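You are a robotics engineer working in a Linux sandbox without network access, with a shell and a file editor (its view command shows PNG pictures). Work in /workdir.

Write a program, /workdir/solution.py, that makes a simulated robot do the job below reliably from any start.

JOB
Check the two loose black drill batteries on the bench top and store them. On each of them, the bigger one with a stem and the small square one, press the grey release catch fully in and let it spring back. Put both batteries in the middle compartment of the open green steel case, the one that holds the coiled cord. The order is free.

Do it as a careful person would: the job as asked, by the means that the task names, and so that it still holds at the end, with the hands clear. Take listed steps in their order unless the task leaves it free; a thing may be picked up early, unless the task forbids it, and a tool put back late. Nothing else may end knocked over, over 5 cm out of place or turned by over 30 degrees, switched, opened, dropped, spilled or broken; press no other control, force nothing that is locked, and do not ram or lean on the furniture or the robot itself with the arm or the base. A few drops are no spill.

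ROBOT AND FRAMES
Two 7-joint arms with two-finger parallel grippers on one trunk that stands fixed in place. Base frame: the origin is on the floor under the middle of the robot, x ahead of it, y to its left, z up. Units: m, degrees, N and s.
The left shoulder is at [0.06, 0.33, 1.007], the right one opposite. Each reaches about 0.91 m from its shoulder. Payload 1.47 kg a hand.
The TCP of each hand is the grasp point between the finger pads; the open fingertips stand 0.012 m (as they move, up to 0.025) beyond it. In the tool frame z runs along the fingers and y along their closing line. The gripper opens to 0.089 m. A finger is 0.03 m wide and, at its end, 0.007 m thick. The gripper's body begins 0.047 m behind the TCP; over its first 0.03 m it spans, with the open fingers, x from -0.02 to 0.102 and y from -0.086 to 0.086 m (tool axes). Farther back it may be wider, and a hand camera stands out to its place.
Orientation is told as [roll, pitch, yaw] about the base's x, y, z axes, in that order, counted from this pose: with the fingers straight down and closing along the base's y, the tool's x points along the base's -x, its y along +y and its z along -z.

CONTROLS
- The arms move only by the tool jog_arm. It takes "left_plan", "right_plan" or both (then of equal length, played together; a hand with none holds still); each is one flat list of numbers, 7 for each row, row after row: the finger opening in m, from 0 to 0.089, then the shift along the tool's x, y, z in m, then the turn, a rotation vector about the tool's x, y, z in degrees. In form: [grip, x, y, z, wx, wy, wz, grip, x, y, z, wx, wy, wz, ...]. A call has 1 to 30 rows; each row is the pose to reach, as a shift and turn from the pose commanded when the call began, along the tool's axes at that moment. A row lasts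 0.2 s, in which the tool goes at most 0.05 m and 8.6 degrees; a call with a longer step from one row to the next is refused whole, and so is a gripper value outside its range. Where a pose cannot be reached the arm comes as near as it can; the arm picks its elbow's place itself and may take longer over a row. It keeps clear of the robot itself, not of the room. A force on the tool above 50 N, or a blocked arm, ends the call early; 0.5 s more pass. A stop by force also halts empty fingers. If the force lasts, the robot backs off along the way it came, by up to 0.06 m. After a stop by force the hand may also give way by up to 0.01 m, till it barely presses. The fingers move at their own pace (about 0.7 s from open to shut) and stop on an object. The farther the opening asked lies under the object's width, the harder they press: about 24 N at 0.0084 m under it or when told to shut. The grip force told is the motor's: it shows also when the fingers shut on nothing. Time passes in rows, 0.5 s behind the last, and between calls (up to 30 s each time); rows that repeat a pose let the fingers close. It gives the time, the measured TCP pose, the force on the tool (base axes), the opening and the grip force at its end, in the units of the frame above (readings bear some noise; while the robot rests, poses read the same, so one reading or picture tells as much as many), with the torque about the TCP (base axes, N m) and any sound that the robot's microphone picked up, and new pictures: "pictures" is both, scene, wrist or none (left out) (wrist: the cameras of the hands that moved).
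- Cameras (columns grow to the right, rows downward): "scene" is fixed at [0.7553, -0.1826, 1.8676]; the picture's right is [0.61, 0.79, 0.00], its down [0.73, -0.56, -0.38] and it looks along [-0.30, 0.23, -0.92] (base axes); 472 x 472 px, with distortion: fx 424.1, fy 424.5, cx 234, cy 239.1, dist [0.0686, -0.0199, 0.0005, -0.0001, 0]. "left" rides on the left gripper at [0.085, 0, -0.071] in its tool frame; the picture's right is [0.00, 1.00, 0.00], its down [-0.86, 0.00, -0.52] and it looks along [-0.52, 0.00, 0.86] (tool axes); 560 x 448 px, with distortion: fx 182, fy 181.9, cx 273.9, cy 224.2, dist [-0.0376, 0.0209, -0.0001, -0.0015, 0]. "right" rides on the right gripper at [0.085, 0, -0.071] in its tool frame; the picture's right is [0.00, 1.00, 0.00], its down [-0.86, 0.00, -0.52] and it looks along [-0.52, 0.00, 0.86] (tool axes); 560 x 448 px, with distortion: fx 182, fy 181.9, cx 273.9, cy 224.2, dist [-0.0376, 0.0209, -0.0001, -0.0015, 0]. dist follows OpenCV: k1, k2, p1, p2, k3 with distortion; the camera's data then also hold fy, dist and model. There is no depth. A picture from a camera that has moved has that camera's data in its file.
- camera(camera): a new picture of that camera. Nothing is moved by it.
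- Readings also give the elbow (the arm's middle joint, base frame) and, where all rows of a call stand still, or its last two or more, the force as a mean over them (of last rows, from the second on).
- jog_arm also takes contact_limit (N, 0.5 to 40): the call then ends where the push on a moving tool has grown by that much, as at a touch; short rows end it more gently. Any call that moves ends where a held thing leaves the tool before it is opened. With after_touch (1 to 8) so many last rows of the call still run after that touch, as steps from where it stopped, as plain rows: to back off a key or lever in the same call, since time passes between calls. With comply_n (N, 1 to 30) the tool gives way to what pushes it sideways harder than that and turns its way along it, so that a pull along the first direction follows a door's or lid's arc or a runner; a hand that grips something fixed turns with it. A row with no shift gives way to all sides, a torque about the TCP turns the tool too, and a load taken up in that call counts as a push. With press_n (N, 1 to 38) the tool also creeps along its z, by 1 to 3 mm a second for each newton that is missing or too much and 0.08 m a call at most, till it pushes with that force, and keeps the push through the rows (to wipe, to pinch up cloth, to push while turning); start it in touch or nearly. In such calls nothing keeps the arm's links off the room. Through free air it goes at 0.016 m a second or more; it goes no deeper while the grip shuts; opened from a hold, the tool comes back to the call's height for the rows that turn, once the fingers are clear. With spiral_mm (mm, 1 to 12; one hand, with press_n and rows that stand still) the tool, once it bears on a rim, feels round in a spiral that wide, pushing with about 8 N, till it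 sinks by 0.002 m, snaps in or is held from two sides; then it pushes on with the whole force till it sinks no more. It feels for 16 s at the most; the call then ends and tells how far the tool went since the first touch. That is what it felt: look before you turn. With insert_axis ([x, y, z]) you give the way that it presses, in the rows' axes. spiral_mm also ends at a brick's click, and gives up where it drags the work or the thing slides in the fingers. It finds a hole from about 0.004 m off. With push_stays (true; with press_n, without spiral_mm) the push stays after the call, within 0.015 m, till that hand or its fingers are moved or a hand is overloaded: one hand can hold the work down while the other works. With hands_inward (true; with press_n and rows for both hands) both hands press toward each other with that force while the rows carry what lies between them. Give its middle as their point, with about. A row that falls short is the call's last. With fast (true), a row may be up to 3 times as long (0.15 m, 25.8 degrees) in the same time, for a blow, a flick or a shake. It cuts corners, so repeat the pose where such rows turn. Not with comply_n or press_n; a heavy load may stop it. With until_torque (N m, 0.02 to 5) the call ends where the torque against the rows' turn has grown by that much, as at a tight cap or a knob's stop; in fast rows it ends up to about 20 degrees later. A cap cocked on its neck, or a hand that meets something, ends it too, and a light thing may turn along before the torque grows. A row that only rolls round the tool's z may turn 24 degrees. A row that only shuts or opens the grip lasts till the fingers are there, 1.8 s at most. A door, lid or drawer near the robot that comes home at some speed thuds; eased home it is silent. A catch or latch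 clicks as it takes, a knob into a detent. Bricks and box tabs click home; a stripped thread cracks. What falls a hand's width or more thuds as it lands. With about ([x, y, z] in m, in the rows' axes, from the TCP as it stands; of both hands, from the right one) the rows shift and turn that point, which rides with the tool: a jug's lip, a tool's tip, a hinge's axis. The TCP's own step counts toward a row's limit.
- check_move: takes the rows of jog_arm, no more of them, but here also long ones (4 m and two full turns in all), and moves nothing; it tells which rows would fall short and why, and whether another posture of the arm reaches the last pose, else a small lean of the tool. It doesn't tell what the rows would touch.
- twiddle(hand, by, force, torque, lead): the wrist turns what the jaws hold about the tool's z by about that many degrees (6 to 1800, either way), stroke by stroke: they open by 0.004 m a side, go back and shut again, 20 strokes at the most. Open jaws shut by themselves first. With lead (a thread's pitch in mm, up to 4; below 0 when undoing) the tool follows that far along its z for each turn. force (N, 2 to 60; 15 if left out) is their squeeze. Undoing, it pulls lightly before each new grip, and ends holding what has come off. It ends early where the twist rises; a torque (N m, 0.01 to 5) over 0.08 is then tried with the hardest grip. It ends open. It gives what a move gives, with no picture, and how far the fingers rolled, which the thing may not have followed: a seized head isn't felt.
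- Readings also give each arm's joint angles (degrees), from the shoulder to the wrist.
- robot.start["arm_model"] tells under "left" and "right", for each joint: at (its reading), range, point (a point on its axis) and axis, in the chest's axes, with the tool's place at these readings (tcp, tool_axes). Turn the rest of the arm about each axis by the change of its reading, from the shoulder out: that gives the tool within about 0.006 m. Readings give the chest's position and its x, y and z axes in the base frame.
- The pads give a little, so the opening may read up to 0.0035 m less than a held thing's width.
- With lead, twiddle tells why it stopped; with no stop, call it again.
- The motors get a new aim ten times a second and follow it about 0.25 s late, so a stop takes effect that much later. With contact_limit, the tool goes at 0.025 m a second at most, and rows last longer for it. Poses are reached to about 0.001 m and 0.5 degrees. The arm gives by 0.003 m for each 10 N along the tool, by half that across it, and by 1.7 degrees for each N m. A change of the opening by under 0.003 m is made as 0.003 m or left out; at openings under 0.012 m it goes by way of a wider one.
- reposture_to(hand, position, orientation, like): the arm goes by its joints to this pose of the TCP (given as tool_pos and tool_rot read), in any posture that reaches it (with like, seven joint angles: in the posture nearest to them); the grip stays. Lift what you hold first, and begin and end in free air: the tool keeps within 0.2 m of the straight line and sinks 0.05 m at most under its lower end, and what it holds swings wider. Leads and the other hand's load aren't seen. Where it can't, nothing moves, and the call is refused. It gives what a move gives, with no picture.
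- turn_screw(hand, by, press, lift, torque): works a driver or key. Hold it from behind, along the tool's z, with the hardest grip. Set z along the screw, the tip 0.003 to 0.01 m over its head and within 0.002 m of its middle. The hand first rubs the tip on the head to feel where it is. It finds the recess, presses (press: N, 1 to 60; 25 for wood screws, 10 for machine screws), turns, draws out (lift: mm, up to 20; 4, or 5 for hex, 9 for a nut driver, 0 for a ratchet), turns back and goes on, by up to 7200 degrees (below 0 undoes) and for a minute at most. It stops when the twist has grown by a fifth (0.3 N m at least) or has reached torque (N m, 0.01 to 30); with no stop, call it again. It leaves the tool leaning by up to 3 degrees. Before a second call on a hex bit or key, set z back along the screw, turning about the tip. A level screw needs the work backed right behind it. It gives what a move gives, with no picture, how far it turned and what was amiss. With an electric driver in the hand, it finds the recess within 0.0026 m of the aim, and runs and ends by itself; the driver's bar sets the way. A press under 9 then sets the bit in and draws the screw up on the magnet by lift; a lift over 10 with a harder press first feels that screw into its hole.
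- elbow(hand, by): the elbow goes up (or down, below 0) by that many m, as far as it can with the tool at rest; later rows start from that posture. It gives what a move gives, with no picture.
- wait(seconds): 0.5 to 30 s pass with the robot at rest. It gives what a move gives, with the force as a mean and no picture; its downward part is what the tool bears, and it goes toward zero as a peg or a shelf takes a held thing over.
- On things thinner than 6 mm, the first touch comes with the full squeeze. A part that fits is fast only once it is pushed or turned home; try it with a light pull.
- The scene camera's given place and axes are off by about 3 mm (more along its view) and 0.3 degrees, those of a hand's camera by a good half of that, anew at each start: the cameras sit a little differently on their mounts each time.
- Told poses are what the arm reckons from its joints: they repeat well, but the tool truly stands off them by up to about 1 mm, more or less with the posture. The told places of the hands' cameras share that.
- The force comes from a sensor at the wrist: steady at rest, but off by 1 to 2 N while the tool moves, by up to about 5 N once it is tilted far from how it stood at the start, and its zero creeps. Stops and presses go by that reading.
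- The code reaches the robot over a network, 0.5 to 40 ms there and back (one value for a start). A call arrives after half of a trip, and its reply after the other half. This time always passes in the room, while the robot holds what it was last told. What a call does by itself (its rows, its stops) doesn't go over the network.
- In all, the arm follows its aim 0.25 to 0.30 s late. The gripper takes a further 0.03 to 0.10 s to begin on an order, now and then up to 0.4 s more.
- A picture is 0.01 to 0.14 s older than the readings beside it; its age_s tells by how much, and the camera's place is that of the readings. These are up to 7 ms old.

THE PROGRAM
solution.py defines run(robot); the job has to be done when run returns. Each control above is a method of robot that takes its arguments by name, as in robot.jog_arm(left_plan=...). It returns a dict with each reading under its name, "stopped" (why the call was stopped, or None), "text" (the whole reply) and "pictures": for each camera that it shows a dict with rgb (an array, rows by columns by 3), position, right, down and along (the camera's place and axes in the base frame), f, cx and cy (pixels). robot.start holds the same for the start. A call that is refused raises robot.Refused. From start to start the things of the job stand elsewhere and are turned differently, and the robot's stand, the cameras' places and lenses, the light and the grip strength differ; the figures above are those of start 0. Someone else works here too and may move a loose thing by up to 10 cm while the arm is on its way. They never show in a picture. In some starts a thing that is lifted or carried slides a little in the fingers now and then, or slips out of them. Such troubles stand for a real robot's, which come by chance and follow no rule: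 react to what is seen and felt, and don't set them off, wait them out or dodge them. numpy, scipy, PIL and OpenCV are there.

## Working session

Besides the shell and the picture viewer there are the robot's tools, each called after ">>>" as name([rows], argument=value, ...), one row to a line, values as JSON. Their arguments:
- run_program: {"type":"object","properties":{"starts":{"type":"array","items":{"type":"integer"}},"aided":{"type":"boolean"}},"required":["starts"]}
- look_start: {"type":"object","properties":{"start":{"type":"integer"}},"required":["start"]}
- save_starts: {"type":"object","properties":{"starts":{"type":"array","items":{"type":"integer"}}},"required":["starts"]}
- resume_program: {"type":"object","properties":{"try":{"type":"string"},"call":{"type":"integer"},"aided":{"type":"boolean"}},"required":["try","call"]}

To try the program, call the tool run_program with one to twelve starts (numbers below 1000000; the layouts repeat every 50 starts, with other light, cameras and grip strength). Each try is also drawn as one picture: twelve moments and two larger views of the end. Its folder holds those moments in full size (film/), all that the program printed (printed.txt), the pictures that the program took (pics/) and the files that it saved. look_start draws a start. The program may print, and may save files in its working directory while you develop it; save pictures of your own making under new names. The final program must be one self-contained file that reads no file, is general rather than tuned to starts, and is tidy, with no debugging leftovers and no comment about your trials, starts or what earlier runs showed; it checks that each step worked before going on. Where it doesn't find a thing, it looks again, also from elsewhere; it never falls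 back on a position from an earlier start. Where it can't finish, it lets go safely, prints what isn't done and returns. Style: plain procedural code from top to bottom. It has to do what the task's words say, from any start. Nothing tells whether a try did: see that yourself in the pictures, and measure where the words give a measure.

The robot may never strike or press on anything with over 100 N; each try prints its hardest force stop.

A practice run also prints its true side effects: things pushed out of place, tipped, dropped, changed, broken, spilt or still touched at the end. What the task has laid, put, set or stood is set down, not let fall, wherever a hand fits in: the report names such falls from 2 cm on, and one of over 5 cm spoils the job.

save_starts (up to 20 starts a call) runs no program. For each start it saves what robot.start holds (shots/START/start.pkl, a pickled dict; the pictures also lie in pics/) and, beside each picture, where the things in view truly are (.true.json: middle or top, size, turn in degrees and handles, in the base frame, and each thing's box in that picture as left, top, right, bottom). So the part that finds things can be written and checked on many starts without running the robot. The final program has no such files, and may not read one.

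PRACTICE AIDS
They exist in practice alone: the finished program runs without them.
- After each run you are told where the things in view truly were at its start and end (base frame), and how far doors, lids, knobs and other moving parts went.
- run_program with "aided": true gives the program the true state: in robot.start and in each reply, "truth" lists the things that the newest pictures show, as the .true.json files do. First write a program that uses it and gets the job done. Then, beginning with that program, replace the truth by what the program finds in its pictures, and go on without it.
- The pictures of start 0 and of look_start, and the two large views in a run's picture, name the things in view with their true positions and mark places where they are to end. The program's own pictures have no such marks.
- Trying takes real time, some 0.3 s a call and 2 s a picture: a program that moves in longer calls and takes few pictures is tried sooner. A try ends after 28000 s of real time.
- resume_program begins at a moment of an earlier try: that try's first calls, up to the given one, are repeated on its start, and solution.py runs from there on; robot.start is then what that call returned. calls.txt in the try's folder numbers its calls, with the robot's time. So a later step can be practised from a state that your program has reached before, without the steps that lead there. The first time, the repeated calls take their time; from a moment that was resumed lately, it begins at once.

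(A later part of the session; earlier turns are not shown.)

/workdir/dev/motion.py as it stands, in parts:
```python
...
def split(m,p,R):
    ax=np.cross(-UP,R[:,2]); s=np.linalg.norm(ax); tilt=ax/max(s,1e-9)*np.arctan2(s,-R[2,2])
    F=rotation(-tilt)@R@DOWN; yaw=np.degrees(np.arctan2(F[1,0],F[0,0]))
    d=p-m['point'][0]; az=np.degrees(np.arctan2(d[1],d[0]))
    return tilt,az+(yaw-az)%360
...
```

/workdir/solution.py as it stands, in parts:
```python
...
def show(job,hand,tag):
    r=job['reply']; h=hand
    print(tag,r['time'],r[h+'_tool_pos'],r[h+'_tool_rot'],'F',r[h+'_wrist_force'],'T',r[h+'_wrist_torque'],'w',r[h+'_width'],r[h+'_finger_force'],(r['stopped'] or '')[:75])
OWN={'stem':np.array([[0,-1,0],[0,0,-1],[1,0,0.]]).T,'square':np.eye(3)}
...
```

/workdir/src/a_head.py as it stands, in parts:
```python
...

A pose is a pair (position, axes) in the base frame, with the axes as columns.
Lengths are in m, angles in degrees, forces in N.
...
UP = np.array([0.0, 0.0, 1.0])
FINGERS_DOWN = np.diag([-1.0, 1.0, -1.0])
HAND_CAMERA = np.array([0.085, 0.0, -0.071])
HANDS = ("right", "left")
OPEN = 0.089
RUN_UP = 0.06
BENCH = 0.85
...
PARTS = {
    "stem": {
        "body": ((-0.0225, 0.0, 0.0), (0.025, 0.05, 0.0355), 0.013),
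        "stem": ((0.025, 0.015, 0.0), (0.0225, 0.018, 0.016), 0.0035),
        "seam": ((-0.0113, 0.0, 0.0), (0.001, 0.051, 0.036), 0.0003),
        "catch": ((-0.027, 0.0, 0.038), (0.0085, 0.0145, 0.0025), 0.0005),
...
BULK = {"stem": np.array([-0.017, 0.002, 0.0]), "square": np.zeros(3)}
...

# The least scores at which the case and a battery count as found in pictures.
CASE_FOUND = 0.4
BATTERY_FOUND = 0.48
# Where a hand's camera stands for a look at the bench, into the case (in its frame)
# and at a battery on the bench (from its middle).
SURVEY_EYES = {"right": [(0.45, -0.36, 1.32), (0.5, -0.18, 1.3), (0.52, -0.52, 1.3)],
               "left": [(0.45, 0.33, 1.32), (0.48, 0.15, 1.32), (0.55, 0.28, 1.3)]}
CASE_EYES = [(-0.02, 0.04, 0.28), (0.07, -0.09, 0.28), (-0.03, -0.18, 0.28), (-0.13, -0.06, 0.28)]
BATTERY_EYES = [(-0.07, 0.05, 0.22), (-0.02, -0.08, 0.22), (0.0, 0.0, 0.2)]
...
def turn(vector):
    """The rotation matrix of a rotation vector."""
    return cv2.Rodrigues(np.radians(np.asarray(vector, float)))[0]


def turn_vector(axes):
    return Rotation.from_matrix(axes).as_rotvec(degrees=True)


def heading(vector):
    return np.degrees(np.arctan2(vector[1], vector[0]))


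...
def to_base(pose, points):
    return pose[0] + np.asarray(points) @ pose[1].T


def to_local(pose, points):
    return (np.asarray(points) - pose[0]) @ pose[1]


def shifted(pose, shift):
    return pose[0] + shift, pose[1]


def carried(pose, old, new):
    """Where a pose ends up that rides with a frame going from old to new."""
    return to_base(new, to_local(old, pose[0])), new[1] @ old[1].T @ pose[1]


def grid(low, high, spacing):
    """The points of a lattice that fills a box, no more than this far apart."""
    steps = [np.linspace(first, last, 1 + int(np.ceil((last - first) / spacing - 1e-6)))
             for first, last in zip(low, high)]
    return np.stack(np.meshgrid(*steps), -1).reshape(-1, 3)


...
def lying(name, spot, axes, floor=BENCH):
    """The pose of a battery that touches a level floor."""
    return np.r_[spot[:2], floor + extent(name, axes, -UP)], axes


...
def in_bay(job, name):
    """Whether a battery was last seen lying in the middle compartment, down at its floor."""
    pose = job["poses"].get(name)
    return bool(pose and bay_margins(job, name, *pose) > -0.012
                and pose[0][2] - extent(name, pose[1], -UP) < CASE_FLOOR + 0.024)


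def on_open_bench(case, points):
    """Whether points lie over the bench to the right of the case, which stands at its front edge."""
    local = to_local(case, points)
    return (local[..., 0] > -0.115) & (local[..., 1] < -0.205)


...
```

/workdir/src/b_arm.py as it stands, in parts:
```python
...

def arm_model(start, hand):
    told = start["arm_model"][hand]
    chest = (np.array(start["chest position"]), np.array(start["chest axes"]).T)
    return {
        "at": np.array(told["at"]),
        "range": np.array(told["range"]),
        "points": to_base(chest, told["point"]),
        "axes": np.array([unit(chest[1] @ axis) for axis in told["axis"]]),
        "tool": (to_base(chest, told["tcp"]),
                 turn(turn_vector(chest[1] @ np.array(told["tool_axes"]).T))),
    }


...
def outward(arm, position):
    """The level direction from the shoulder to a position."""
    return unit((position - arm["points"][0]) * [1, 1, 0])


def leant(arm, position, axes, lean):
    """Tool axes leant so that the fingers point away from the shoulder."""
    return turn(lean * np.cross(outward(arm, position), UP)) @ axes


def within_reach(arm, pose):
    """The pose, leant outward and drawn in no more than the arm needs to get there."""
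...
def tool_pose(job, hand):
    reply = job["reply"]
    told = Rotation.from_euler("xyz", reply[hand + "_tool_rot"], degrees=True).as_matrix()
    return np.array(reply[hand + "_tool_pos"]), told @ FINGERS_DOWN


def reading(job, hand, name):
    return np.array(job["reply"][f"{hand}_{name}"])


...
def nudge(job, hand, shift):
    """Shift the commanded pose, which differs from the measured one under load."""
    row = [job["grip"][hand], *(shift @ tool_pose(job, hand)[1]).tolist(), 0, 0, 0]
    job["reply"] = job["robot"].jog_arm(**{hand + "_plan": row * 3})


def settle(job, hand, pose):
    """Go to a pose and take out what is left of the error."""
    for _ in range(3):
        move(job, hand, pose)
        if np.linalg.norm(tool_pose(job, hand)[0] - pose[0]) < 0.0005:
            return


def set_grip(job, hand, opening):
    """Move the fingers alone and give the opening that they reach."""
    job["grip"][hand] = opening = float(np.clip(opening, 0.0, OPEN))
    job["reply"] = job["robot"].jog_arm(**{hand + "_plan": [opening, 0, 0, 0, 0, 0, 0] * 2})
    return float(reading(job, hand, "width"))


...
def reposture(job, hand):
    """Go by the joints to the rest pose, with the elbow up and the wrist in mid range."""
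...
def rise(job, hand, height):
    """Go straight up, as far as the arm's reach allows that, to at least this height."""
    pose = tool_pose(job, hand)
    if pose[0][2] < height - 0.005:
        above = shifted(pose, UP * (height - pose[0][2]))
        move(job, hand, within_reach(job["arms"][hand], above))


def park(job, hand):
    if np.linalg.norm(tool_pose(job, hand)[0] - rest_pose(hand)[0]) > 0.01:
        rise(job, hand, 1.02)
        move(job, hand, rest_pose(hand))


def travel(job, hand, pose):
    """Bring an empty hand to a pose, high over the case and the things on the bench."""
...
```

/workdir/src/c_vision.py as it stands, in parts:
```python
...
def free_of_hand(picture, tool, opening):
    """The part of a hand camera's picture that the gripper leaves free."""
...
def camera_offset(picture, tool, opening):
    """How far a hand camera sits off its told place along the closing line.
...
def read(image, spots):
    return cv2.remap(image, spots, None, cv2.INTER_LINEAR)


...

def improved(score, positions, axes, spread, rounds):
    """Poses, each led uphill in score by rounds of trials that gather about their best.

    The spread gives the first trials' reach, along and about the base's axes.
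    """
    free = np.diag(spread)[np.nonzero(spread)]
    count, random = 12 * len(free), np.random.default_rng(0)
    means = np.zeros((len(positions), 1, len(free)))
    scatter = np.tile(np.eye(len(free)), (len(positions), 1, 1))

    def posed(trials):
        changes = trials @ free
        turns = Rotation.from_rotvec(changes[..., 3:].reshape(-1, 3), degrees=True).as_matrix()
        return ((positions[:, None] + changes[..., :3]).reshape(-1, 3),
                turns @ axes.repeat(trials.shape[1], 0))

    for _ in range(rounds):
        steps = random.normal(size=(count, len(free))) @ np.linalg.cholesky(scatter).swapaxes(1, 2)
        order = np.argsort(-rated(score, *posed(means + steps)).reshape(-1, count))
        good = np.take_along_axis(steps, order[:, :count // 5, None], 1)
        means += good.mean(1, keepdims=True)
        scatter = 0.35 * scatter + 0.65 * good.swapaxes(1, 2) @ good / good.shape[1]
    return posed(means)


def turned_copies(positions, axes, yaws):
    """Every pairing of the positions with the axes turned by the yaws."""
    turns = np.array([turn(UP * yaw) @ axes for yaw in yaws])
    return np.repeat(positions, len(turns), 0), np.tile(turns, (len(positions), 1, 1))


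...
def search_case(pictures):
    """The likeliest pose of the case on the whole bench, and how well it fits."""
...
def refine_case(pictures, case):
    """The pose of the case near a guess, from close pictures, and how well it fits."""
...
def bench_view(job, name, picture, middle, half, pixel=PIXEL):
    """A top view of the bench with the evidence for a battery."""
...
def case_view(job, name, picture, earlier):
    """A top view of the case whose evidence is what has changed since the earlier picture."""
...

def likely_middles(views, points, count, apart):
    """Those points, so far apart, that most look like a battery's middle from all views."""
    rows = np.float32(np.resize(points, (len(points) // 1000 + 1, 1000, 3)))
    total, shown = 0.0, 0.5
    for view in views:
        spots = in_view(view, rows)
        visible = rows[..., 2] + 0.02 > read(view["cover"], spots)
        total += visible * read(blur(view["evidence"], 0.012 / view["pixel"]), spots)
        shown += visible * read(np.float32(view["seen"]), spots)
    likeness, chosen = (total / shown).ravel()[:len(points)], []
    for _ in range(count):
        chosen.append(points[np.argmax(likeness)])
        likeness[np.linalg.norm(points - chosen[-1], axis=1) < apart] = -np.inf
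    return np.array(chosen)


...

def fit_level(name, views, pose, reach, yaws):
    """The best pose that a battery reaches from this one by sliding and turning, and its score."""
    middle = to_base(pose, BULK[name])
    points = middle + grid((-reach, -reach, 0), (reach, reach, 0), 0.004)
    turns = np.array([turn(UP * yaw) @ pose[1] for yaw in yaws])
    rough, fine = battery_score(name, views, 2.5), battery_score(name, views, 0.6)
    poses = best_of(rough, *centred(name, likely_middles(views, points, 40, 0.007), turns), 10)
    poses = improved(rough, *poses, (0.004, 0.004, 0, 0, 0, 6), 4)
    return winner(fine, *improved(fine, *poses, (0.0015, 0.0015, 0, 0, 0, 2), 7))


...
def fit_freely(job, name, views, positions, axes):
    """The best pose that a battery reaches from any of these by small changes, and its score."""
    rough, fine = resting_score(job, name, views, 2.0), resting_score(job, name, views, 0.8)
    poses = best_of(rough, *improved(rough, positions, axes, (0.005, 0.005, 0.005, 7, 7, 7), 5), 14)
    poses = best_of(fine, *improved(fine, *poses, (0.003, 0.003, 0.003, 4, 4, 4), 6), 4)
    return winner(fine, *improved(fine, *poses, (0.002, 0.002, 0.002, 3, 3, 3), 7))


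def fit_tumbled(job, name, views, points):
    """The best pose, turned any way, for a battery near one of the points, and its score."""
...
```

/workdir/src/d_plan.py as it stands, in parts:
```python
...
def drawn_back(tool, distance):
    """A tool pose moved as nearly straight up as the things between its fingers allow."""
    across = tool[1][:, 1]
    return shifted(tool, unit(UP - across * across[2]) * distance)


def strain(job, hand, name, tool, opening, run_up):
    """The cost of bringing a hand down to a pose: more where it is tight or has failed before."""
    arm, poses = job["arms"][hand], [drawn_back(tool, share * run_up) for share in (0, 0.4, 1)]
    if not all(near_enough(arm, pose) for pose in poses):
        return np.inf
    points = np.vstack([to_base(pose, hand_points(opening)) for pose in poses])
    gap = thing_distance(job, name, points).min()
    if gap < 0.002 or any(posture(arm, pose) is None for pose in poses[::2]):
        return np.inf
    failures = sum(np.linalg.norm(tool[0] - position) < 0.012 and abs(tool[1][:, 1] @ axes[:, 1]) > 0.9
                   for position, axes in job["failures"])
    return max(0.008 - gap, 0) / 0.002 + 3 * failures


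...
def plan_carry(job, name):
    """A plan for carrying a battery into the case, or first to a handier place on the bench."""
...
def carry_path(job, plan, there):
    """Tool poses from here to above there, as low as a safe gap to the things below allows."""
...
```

```bash
cd /workdir && cat > src/e_job.py <<'E'
# ---------------------------------------------------------------- looking

def take_picture(job, camera):
    """A new picture, with the part that the gripper leaves free and the camera's place set right."""
    picture = dict(job["robot"].camera(camera=camera)["pictures"][camera], case=job["case"])
    picture["free"] = np.ones(picture["rgb"].shape[:2], np.uint8)
    if camera in HANDS:
        tool, opening = tool_pose(job, camera), float(reading(job, camera, "width"))
        picture["free"] = free_of_hand(picture, tool, opening)
        job["offsets"][camera].append(camera_offset(picture, tool, opening))
        picture["position"] = picture["position"] + tool[1][:, 1] * np.median(job["offsets"][camera])
    return picture


def look_from(job, hand, eye, target):
    """A picture of a target by a hand's camera, from as near to a place as the arm gets."""
    arm = job["arms"][hand]
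    out, sight = outward(arm, np.array(eye)), np.subtract(target, eye)
    lean = 13 + np.degrees(np.arctan2(sight @ out, -sight[2]))
    axes = leant(arm, np.array(eye), turn(UP * (heading(out) + 180)) @ FINGERS_DOWN, max(lean, 5))
    travel(job, hand, within_reach(arm, (eye - axes @ HAND_CAMERA, axes)))
    return take_picture(job, hand)


def survey(job, hand, attempt):
    """Pictures of one side of the bench by a hand's camera and the scene camera."""
    eye = SURVEY_EYES[hand][attempt % len(SURVEY_EYES[hand])]
    return [look_from(job, hand, eye, (eye[0] + 0.18, eye[1], BENCH)), take_picture(job, "scene")]


def look_into_case(job):
    """Pictures from set places over the case, whose pose is brought up to date on the way."""
    for attempt in range(6):
        if job["case"] is None:
            job["case"] = search_case(survey(job, "left", attempt))[0]
        case = job["case"]
        pictures = [look_from(job, "left", to_base(case, eye), to_base(case, (0, -0.06, 0.04)))
                    for eye in CASE_EYES]
        found, score = refine_case(pictures, case)
        if score > CASE_FOUND and apart(found, case) < 0.002:
            return pictures
        job["case"] = found if score > CASE_FOUND else None
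    raise RuntimeError("the case wasn't found")


def find_on_bench(job, name, pictures):
    """A battery's pose and score from a close look at its likeliest places in survey pictures."""
    views = [bench_view(job, name, picture, (0.6, -0.25), 0.5, 0.002) for picture in pictures]
    points = grid((0.3, -0.7, BENCH + 0.03), (0.92, 0.2, BENCH + 0.03), 0.006)
    fits = [fit_level(name, views, lying(name, middle, np.eye(3)), 0.03, range(0, 360, 20))
            for middle in likely_middles(views, points[on_open_bench(job["case"], points)], 4, 0.07)]
    guess, score = best_fit(fits)
    if score < 0.1:
        return guess, score
    middle = to_base(guess, BULK[name])
    views = [bench_view(job, name, look_from(job, "right", middle + eye, middle), middle, 0.15)
             for eye in BATTERY_EYES]
    pose, score = best_fit(fit_level(name, views, guess, 0.08, range(yaw, yaw + 180, 15)) for yaw in (0, 180))
    if job["carried"] or score < BATTERY_FOUND:
        points = middle + grid((-0.06, -0.06, -0.012), (0.06, 0.06, 0.03), 0.006)
        tumbled = fit_tumbled(job, name, views, points)
        if tumbled[1] > score + 0.08:
            return tumbled
    return pose, score


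def find_in_case(job, name, pictures, guess):
    """A battery's pose and score from what has changed in the case, first tried near a guess."""
    views = [case_view(job, name, *pair) for pair in zip(pictures, job["empty case"])]
    fits = [fit_freely(job, name, views, *turned_copies(guess[0][None], guess[1], (-15, 0, 15)))] if guess else []
    if not fits or fits[0][1] < BATTERY_SURE:
        points = to_base(job["case"], grid((-0.08, -0.2, 0.025), (0.15, 0.15, 0.12), 0.006))
        fits.append(fit_tumbled(job, name, views, points))
    return best_fit(fits)


def take_stock(job):
    """Find the case and the batteries afresh: those put into the case first, else the bigger."""
    guesses = {name: job["poses"].get(name) for name in job["put"]}
    job["poses"] = {}
    inside = look_into_case(job)
    if not job["carried"]:
        job["empty case"] = inside
    fits = {}
    for name in sorted(PARTS, key=lambda name: name not in guesses):
        fits[name] = find_in_case(job, name, inside, guesses.get(name)) if job["carried"] else (None, 0.0)
        for attempt in range(len(SURVEY_EYES["right"])):
            if fits[name][1] < (BATTERY_FOUND if attempt else BATTERY_SURE):
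                fits[name] = best_fit([fits[name], find_on_bench(job, name, survey(job, "right", attempt))])
        if fits[name][1] >= BATTERY_FOUND:
            job["poses"][name] = fits[name][0]
    job["put"] = {name for name in job["put"] if in_bay(job, name)}


def approach(job, plan):
    """Bring the hand over a battery; tell whether that lies still where the plan needs it."""
    name, hand = plan["name"], plan["hand"]
    first = job["poses"][name]
    if not on_open_bench(job["case"], first[0]):
        set_grip(job, hand, plan.get("opening", OPEN))
        travel(job, hand, drawn_back(plan["tool"], RUN_UP))
        return True
    for look in range(4):
        travel(job, hand, drawn_back(plan["tool"], RUN_UP))
        old = job["poses"][name]
        view = bench_view(job, name, take_picture(job, hand), old[0], 0.17)
        new, score = fit_level(name, [view], old, 0.11, (-12, 0, 12))
        if score < BATTERY_FOUND:
            raise RuntimeError(f"the {name} battery isn't where it was")
        job["poses"][name], plan["tool"] = new, carried(plan["tool"], old, new)
        if apart(new, first) > 0.01:
            return False
        if look and apart(new, old) < 0.0025:
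            return True
    return False


# ---------------------------------------------------------------- the steps of the job

def push(job, hand):
    """The upward force on a hand."""
    return reading(job, hand, "wrist_force")[2]


def height(job, hand):
    return tool_pose(job, hand)[0][2]


def failure(job, tool, reason):
    """The error for a step that failed at a tool pose, which later plans then shun."""
    job["failures"].append(tool)
    return RuntimeError(reason)


def poke_catch(job, plan):
    """Press the stem battery's catch to its stop with the fingertips, and feel that it comes back."""
    hand, tool = plan["hand"], plan["tool"]
    set_grip(job, hand, 0.0)
    move(job, hand, shifted(tool, UP * 0.008), step=0.005, touch=3)
    idle = push(job, hand)
    move(job, hand, shifted(tool, -UP * 0.008), step=0.001, touch=2)
    heights = [height(job, hand)]
    if abs(heights[0] - tool[0][2]) > 0.0035:
        raise failure(job, tool, "the fingertips missed the stem battery's catch")
    while push(job, hand) - idle < 19 and len(heights) < 10:
        nudge(job, hand, -UP * 0.003)
        heights.append(height(job, hand))
    nudge(job, hand, UP * (0.003 * len(heights) + 0.001))
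    move(job, hand, shifted(tool, -UP * 0.008), step=0.001, touch=2)
    if heights[0] - heights[-1] < 0.002 or heights[-2] - heights[-1] > 0.0005:
        raise failure(job, tool, "the stem battery's catch didn't go in to its stop")
    if heights[0] - height(job, hand) > 0.0012:
        raise failure(job, tool, "the stem battery's catch didn't spring back")
    move(job, hand, shifted(tool, UP * 0.03))
    set_grip(job, hand, OPEN)
    job["pressed"].add("stem")


def squeeze_catch(job, plan):
    """Press the square battery's catch in between the fingers, and feel that it pushes back out."""
    hand = plan["hand"]
    for aside in (0.0, -0.0025, 0.0025, -0.005, 0.005):
        tool = shifted(plan["tool"], job["poses"]["square"][1][:, 0] * aside)
        if move(job, hand, shifted(tool, UP * 0.024), step=0.005, touch=3):
            raise failure(job, tool, "the way to the square battery is blocked")
        settle(job, hand, shifted(tool, UP * 0.024))
        if not move(job, hand, tool, step=0.003, touch=3):
            break
        move(job, hand, shifted(tool_pose(job, hand), UP * 0.02))
    else:
        raise failure(job, plan["tool"], "the fingers didn't fit round the square battery")
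    shut = set_grip(job, hand, 0.0)
    eased = set_grip(job, hand, 0.0845)
    held_open = reading(job, hand, "finger_force") > 1.0
    set_grip(job, hand, OPEN)
    move(job, hand, shifted(tool, UP * 0.035))
    if not 0.078 < shut < 0.0825:
        raise failure(job, tool, "the square battery's catch didn't go in to its stop")
    if eased < 0.084 or not held_open:
        raise failure(job, tool, "the square battery's catch didn't spring back")
    job["pressed"].add("square")


def holding(job, hand):
    return job["grip"][hand] == 0.0 and reading(job, hand, "width") > 0.02


def pick_up(job, plan):
    hand, tool = plan["hand"], plan["tool"]
    set_grip(job, hand, plan["opening"])
    if (move(job, hand, drawn_back(tool, RUN_UP - 0.01), tool, step=0.005, touch=5)
            and np.linalg.norm(tool_pose(job, hand)[0] - tool[0]) > 0.006):
        raise failure(job, tool, f"the fingers didn't get round the {plan['name']} battery")
    if abs(set_grip(job, hand, 0.0) - plan["width"]) > 0.005:
        set_grip(job, hand, plan["opening"])
        raise failure(job, tool, f"the fingers didn't close squarely on the {plan['name']} battery")


def lower(job, hand, lowest):
    """Lower what a hand holds till something else bears it, and tell whether that came about."""
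    hanging = push(job, hand)
    touched = move(job, hand, shifted(tool_pose(job, hand), UP * (lowest - height(job, hand))), step=0.004, touch=8)
    for _ in range(4):
        if touched and push(job, hand) - hanging < 6:
            nudge(job, hand, -UP * 0.003)
    if not holding(job, hand):
        raise RuntimeError("the battery has left the fingers")
    return touched


def deliver(job, plan, there):
    """Carry the held battery to a tool pose; tell whether it came to rest at about that height."""
    hand = plan["hand"]
    move(job, hand, *carry_path(job, plan, there))
    if not holding(job, hand):
        raise RuntimeError("the battery has left the fingers")
    if height(job, hand) > there[0][2] + 0.105:
        move(job, hand, shifted(there, UP * 0.1))
    return lower(job, hand, there[0][2] - 0.02) and height(job, hand) < there[0][2] + 0.035


def let_go(job, hand):
    """Open the fingers a little, draw them back from what they stand round, and open them wide."""
    if holding(job, hand):
        set_grip(job, hand, reading(job, hand, "width") + 0.008)
    if height(job, hand) < 0.99:
        move(job, hand, within_reach(job["arms"][hand], drawn_back(tool_pose(job, hand), 0.045)), step=0.01)
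        rise(job, hand, 1.0)
    set_grip(job, hand, OPEN)


def carry(job, plan):
    """Take a battery to the plan's place, or back if that is blocked, and see where it lies then."""
    name = plan["name"]
    there = carried(plan["tool"], job["poses"][name], plan["place"])
    pick_up(job, plan)
    job["carried"] = True
    if not deliver(job, plan, there):
        deliver(job, plan, plan["tool"])
        let_go(job, plan["hand"])
        raise failure(job, there, f"the place for the {name} battery is blocked")
    let_go(job, plan["hand"])
    job["poses"][name] = plan["place"]
    if in_bay(job, name):
        job["put"].add(name)
    take_stock(job)


def free_hands(job):
    """Set down whatever a hand holds, and bring both hands clear."""
    job["reply"] = job["robot"].wait(seconds=1.0)
    for hand in HANDS:
        if holding(job, hand):
            lower(job, hand, BENCH + 0.02)
        if height(job, hand) < 1.0 or job["grip"][hand] < OPEN:
            let_go(job, hand)


def next_step(job):
    """The step to take next and its plan: the presses first, as far as there is room for them."""
    for name, planner, step in (("square", plan_squeeze, squeeze_catch), ("stem", plan_poke, poke_catch)):
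        plan = name in job["poses"] and name not in job["pressed"] and planner(job)
        if plan:
            return step, plan
    for name in sorted(PARTS, key=lambda name: not in_bay(job, name)):
        plan = name in job["poses"] and name in job["pressed"] - job["put"] and plan_carry(job, name)
        if plan:
            return carry, plan
    return None, None


def left_to_do(job):
    return ([f"the {name} battery's catch isn't pressed" for name in PARTS if name not in job["pressed"]]
            + [f"the {name} battery wasn't seen in the middle compartment" for name in PARTS if not in_bay(job, name)])


def run(robot):
    job = {"robot": robot, "reply": robot.start,
           "arms": {hand: arm_model(robot.start, hand) for hand in HANDS},
           "grip": dict.fromkeys(HANDS, OPEN), "offsets": {hand: [] for hand in HANDS},
           "case": None, "empty case": None, "poses": {}, "failures": [],
           "pressed": set(), "put": set(), "carried": False}
    for hand in HANDS:
        reposture(job, hand)
    setbacks, in_doubt = 0, True
    for _ in range(40):
        try:
            if in_doubt:
                free_hands(job)
                take_stock(job)
            in_doubt = False
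            step, plan = next_step(job)
            if step is None and left_to_do(job):
                raise RuntimeError("no next step was found")
            if step is None or setbacks >= 8:
                break
            if approach(job, plan):
                step(job, plan)
        except (RuntimeError, robot.Refused) as trouble:
            print(f"Setback: {trouble}")
            setbacks, in_doubt = setbacks + 1, True
            if setbacks > 8:
                break
    free_hands(job)
    for hand in HANDS:
        park(job, hand)
    print("; ".join(left_to_do(job)) or "Both catches are pressed and both batteries are stored.")
E
python - <<'E'
s=open('/workdir/src/a_head.py').read()
s=s.replace("BATTERY_FOUND = 0.48\n","BATTERY_FOUND = 0.48\nBATTERY_SURE = 0.6\n")
s=s.replace('''def grid(low''','''def apart(first, second):
    """How far two poses differ: their shift, and their turn at a battery's edge."""
    return np.linalg.norm(first[0] - second[0]) + 0.0008 * np.linalg.norm(turn_vector(first[1] @ second[1].T))


def grid(low''')
open('/workdir/src/a_head.py','w').write(s)
s=open('/workdir/src/c_vision.py').read()
s=s.replace('''def improved(score''','''def best_fit(fits):
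    return max(fits, key=lambda fit: fit[1])


def improved(score''').replace('count, apart)','count, spacing)').replace('< apart]','< spacing]')
open('/workdir/src/c_vision.py','w').write(s)
E
cat > dev/trace.py <<'E'


# ---- development tracing (not part of the final program)
import pickle, time, traceback
_LOG=[]; _OUT=open('log.txt','w'); _say=print; _J={}
def _log(*a): _say(*a,file=_OUT,flush=True)
def print(*a): _log('PRINT',*a); _say(*[str(x)[:75] for x in a])
def _fmt(x):
    job=_J.get('job')
    if isinstance(x,tuple) and len(x)==2 and isinstance(x[0],np.ndarray) and np.shape(x[1])==(3,3):
        return f"[{x[0].round(4).tolist()} yaw {heading(x[1][:,0]):.1f} up {x[1][2].round(2).tolist()}]"
    if isinstance(x,tuple): return '('+', '.join(map(_fmt,x))+')'
    if isinstance(x,dict) and 'tool' in x: return '{'+', '.join(f'{k}: {_fmt(v)}' for k,v in x.items())+'}'
    if isinstance(x,(float,np.floating)): return f'{x:.4f}'
    if callable(x): return x.__name__
    return str(x)[:60]
def _wrap(name,state=False):
    f=globals()[name]
    def g(*a,**k):
        t=time.process_time()
        if a and isinstance(a[0],dict) and 'robot' in a[0]: _J['job']=a[0]
        try: r=f(*a,**k)
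        except Exception as e:
            _log(name,'RAISED',repr(e)[:200]); raise
        job=_J['job']; s=''
        if state:
            h=a[1]; q=job['reply']; s=f"{q[h+'_tool_pos']} {q[h+'_tool_rot']} F{q[h+'_wrist_force']} T{q[h+'_wrist_torque']} w{q[h+'_width']} {q[h+'_finger_force']}"
        _log(f"{job['reply']['time']:.1f}",name,*[x for x in a if isinstance(x,str)],{x:y for x,y in k.items() if x=='touch'} or '','->',_fmt(r),s,f'({time.process_time()-t:.1f}s)' if not state else '')
        return r
    g.__name__=name; globals()[name]=g
for _n in 'search_case refine_case fit_tumbled find_on_bench find_in_case next_step approach deliver'.split(): _wrap(_n)
for _n in 'nudge set_grip lower'.split(): _wrap(_n,True)
_move=move; _wrap('move',True); _logged_move=move
def move(job,hand,*a,**k): return (_logged_move if 'touch' in k else _move)(job,hand,*a,**k)
_fit_level=fit_level
def fit_level(name,views,pose,reach,yaws):
    r=_fit_level(name,views,pose,reach,yaws)
    if reach>0.05: _log('   fit_level',name,len(views),_fmt(r))
    return r
_take=take_picture
def take_picture(job,camera):
    _J['job']=job; p=_take(job,camera)
    _LOG.append(dict(hand=camera,pic=p,by=[f.name for f in traceback.extract_stack()[-6:-1]],poses=dict(job['poses']),reply={k:v for k,v in job['reply'].items() if k not in('pictures','truth','arm_model')}))
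    return p
_stock=take_stock
def take_stock(job):
    _stock(job); _log('STOCK',{n:(to_local(job['case'],p[0]).round(3).tolist(),p[1][2].round(1).tolist()) for n,p in job['poses'].items()},job['put'],{h:round(1000*np.median(o),1) for h,o in job['offsets'].items() if o},'pic',len(_LOG))
_run=run
def run(robot):
    try: _run(robot)
    except Exception: _log(traceback.format_exc()); _say('CRASH',traceback.format_exc()[-400:])
    pickle.dump(_LOG,open('log.pkl','wb'))
E
cat > build.sh <<'E'
cd /workdir; cat src/a_head.py src/b_arm.py src/c_vision.py src/d_plan.py src/e_job.py "$@" > solution.py; python -m pyflakes solution.py 2>/dev/null; python -c "import ast;ast.parse(open('solution.py').read())"; wc -l solution.py
E
sh build.sh dev/trace.py; python -m pyflakes --version; python -c "
exec(open('/workdir/solution.py').read().split('# ---- development')[0])"
```

```text
1452 solution.py
python3.13: No module named pyflakes
```

>>> run_program(starts=[1,2])

```text
start 1: the program ran to its end; ended at 261 s after 221 calls; force stops 0; side effects: none; picture: runs/009_start1/film.png
truly, at the start (base frame, m): stem battery catch middle [0.58, -0.21, 0.921], turned to -0.0 degrees (shut 0.0, open 7.0); stem battery middle [0.607, -0.21, 0.886], turned -90.0 degrees; steel case middle bay top [0.467, 0.155, 0.854], turned -90.0 degrees; square battery catch middle [0.42, -0.324, 0.891], turned to -0.0 degrees (shut 0.0, open 7.0); square battery middle [0.44, -0.29, 0.873], turned 59.0 degrees; steel drill case latch middle [0.354, 0.0, 0.902], turned to 172.0 degrees (shut 0.0, open 172.0); steel case handle middle [0.329, 0.147, 0.897], turned to 28.2 degrees (shut 0.0, open 85.0); box charger cord middle [0.465, 0.175, 0.871]; old cordless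 drill trigger middle [0.563, 0.054, 0.883], slid to -0.0 (shut 0.0, open 0.008); box charger plug middle [0.546, 0.105, 0.871], turned -174.0 degrees; steel drill case middle [0.506, 0.15, 0.896], turned -90.0 degrees; old cordless drill middle [0.556, 0.055, 0.883], turned 90.0 degrees; steel drill case latch middle [0.354, 0.3, 0.902], turned to 172.0 degrees (shut 0.0, open 172.0); box charger middle [0.488, 0.292, 0.903], turned -90.0 degrees; steel drill case lid middle [0.734, 0.15, 1.06], turned to 121.0 degrees (shut 0.0, open 121.0); old cordless drill chuck middle [0.608, 0.162, 0.882], turned to 0.4 degrees (shut 0.0, open 360.0)
truly, at the end (base frame, m): stem battery catch middle [0.58, -0.21, 0.921], turned to -0.0 degrees (shut 0.0, open 7.0); stem battery middle [0.607, -0.21, 0.886], turned -90.0 degrees; steel case middle bay top [0.467, 0.155, 0.854], turned -90.0 degrees; square battery catch middle [0.42, -0.324, 0.891], turned to -0.0 degrees (shut 0.0, open 7.0); square battery middle [0.44, -0.29, 0.873], turned 59.0 degrees; steel drill case latch middle [0.354, 0.3, 0.902], turned to 172.0 degrees (shut 0.0, open 172.0); box charger middle [0.488, 0.292, 0.903], turned -90.0 degrees; steel case handle middle [0.329, 0.147, 0.897], turned to 28.2 degrees (shut 0.0, open 85.0); compact drill trigger middle [0.577, 0.472, 0.905], slid to -0.0 (shut 0.0, open 0.008); compact drill middle [0.561, 0.473, 0.905], turned 90.0 degrees; box charger cord middle [0.465, 0.175, 0.871]; steel drill case middle [0.506, 0.15, 0.896], turned -90.0 degrees; old cordless drill chuck middle [0.608, 0.162, 0.882], turned to 0.4 degrees (shut 0.0, open 360.0); box charger plug middle [0.546, 0.105, 0.871], turned -174.0 degrees; steel drill case lid middle [0.734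, 0.15, 1.06], turned to 121.0 degrees (shut 0.0, open 121.0)
truly, parts that move: stem battery catch turns from 0 (shut) to 7 (open) degrees: -0 at the start, -0 to -0 on the way, -0 at the end; square battery catch turns from 0 (shut) to 7 (open) degrees: -0 at the start, -0 to -0 on the way, -0 at the end; steel drill case latch turns from 0 (shut) to 172 (open) degrees: 172 at the start, 172 to 172 on the way, 172 at the end; steel case handle turns from 0 (shut) to 85 (open) degrees: 28.2 at the start, 28.2 to 28.2 on the way, 28.2 at the end; old cordless drill trigger slides from 0 (shut) to 8 (open) mm: -0 at the start, -0 to -0 on the way, -0 at the end; steel drill case latch turns from 0 (shut) to 172 (open) degrees: 172 at the start, 172 to 172 on the way, 172 at the end; steel drill case lid turns from 0 (shut) to 121 (open) degrees: 121 at the start, 121 to 121 on the way, 121 at the end; old cordless drill chuck turns from 0 (shut) to 360 (open) degrees: 0.4 at the start, 0.4 to 0.4 on the way, 0.4 at the end
Setback: a place is out of reach
Setback: a place is out of reach
Setback: a place is out of reach
Setback: a place is out of reach
Setback: a place is out of reach
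Setback: a place is out of reach
Setback: a place is out of reach
Setback: a place is out of reach
Setback: a place is out of reach
the stem battery's catch isn't pressed; the square battery's catch isn't pr

start 2: the program ran to its end; ended at 267 s after 171 calls; force stops 0; side effects: none; picture: runs/009_start2/film.png
truly, at the start (base frame, m): stem battery catch middle [0.73, -0.16, 0.921], turned to -0.0 degrees (shut 0.0, open 7.0); stem battery middle [0.757, -0.16, 0.886], turned -90.0 degrees; steel case middle bay top [0.617, 0.205, 0.854], turned -90.0 degrees; square battery catch middle [0.511, -0.111, 0.891], turned to -0.0 degrees (shut 0.0, open 7.0); square battery middle [0.548, -0.123, 0.873], turned -18.0 degrees; steel case handle middle [0.479, 0.197, 0.897], turned to 28.2 degrees (shut 0.0, open 85.0); steel drill case latch middle [0.504, 0.05, 0.902], turned to 172.0 degrees (shut 0.0, open 172.0); steel drill case latch middle [0.504, 0.35, 0.902], turned to 172.0 degrees (shut 0.0, open 172.0); box charger cord middle [0.615, 0.225, 0.871]; steel drill case middle [0.656, 0.2, 0.896], turned -90.0 degrees; box charger middle [0.638, 0.342, 0.903], turned -90.0 degrees
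truly, at the end (base frame, m): stem battery catch middle [0.576, 0.164, 0.933], turned to -0.0 degrees (shut 0.0, open 7.0); stem battery middle [0.576, 0.195, 0.901], turned 2.0 degrees; steel case middle bay top [0.617, 0.205, 0.854], turned -90.0 degrees; square battery catch middle [0.61, 0.246, 0.901], turned to -0.0 degrees (shut 0.0, open 7.0); square battery middle [0.651, 0.245, 0.887], turned 0.0 degrees; steel drill case latch middle [0.504, 0.35, 0.902], turned to 172.0 degrees (shut 0.0, open 172.0); steel case handle middle [0.479, 0.197, 0.897], turned to 28.5 degrees (shut 0.0, open 85.0); box charger middle [0.638, 0.342, 0.903], turned -90.0 degrees; box charger cord middle [0.616, 0.223, 0.866]; steel drill case latch middle [0.504, 0.05, 0.902], turned to 172.0 degrees (shut 0.0, open 172.0); steel drill case middle [0.656, 0.2, 0.896], turned -90.0 degrees
truly, parts that move: stem battery catch turns from 0 (shut) to 7 (open) degrees: -0 at the start, -0 to 7 on the way, -0 at the end; square battery catch turns from 0 (shut) to 7 (open) degrees: -0 at the start, -0 to 7 on the way, -0 at the end; steel case handle turns from 0 (shut) to 85 (open) degrees: 28.2 at the start, 28.2 to 28.5 on the way, 28.5 at the end; steel drill case latch turns from 0 (shut) to 172 (open) degrees: 172 at the start, 172 to 172 on the way, 172 at the end; steel drill case latch turns from 0 (shut) to 172 (open) degrees: 172 at the start, 172 to 172 on the way, 172 at the end; old cordless drill chuck turns from 0 (shut) to 360 (open) degrees: 0.4 at the start, 0.4 to 0.4 on the way, 0.4 at the end; old cordless drill trigger slides from 0 (shut) to 8 (open) mm: -0 at the start, -0 to -0 on the way, -0 at the end; old cordless drill direction switch slides from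 0 (shut) to 12 (open) mm: 0 at the start, 0 to 0 on the way, 0 at the end
Setback: stopped in row 5 (left hand): the held thing left the tool; the co
Both catches are pressed and both batteries are stored.
```

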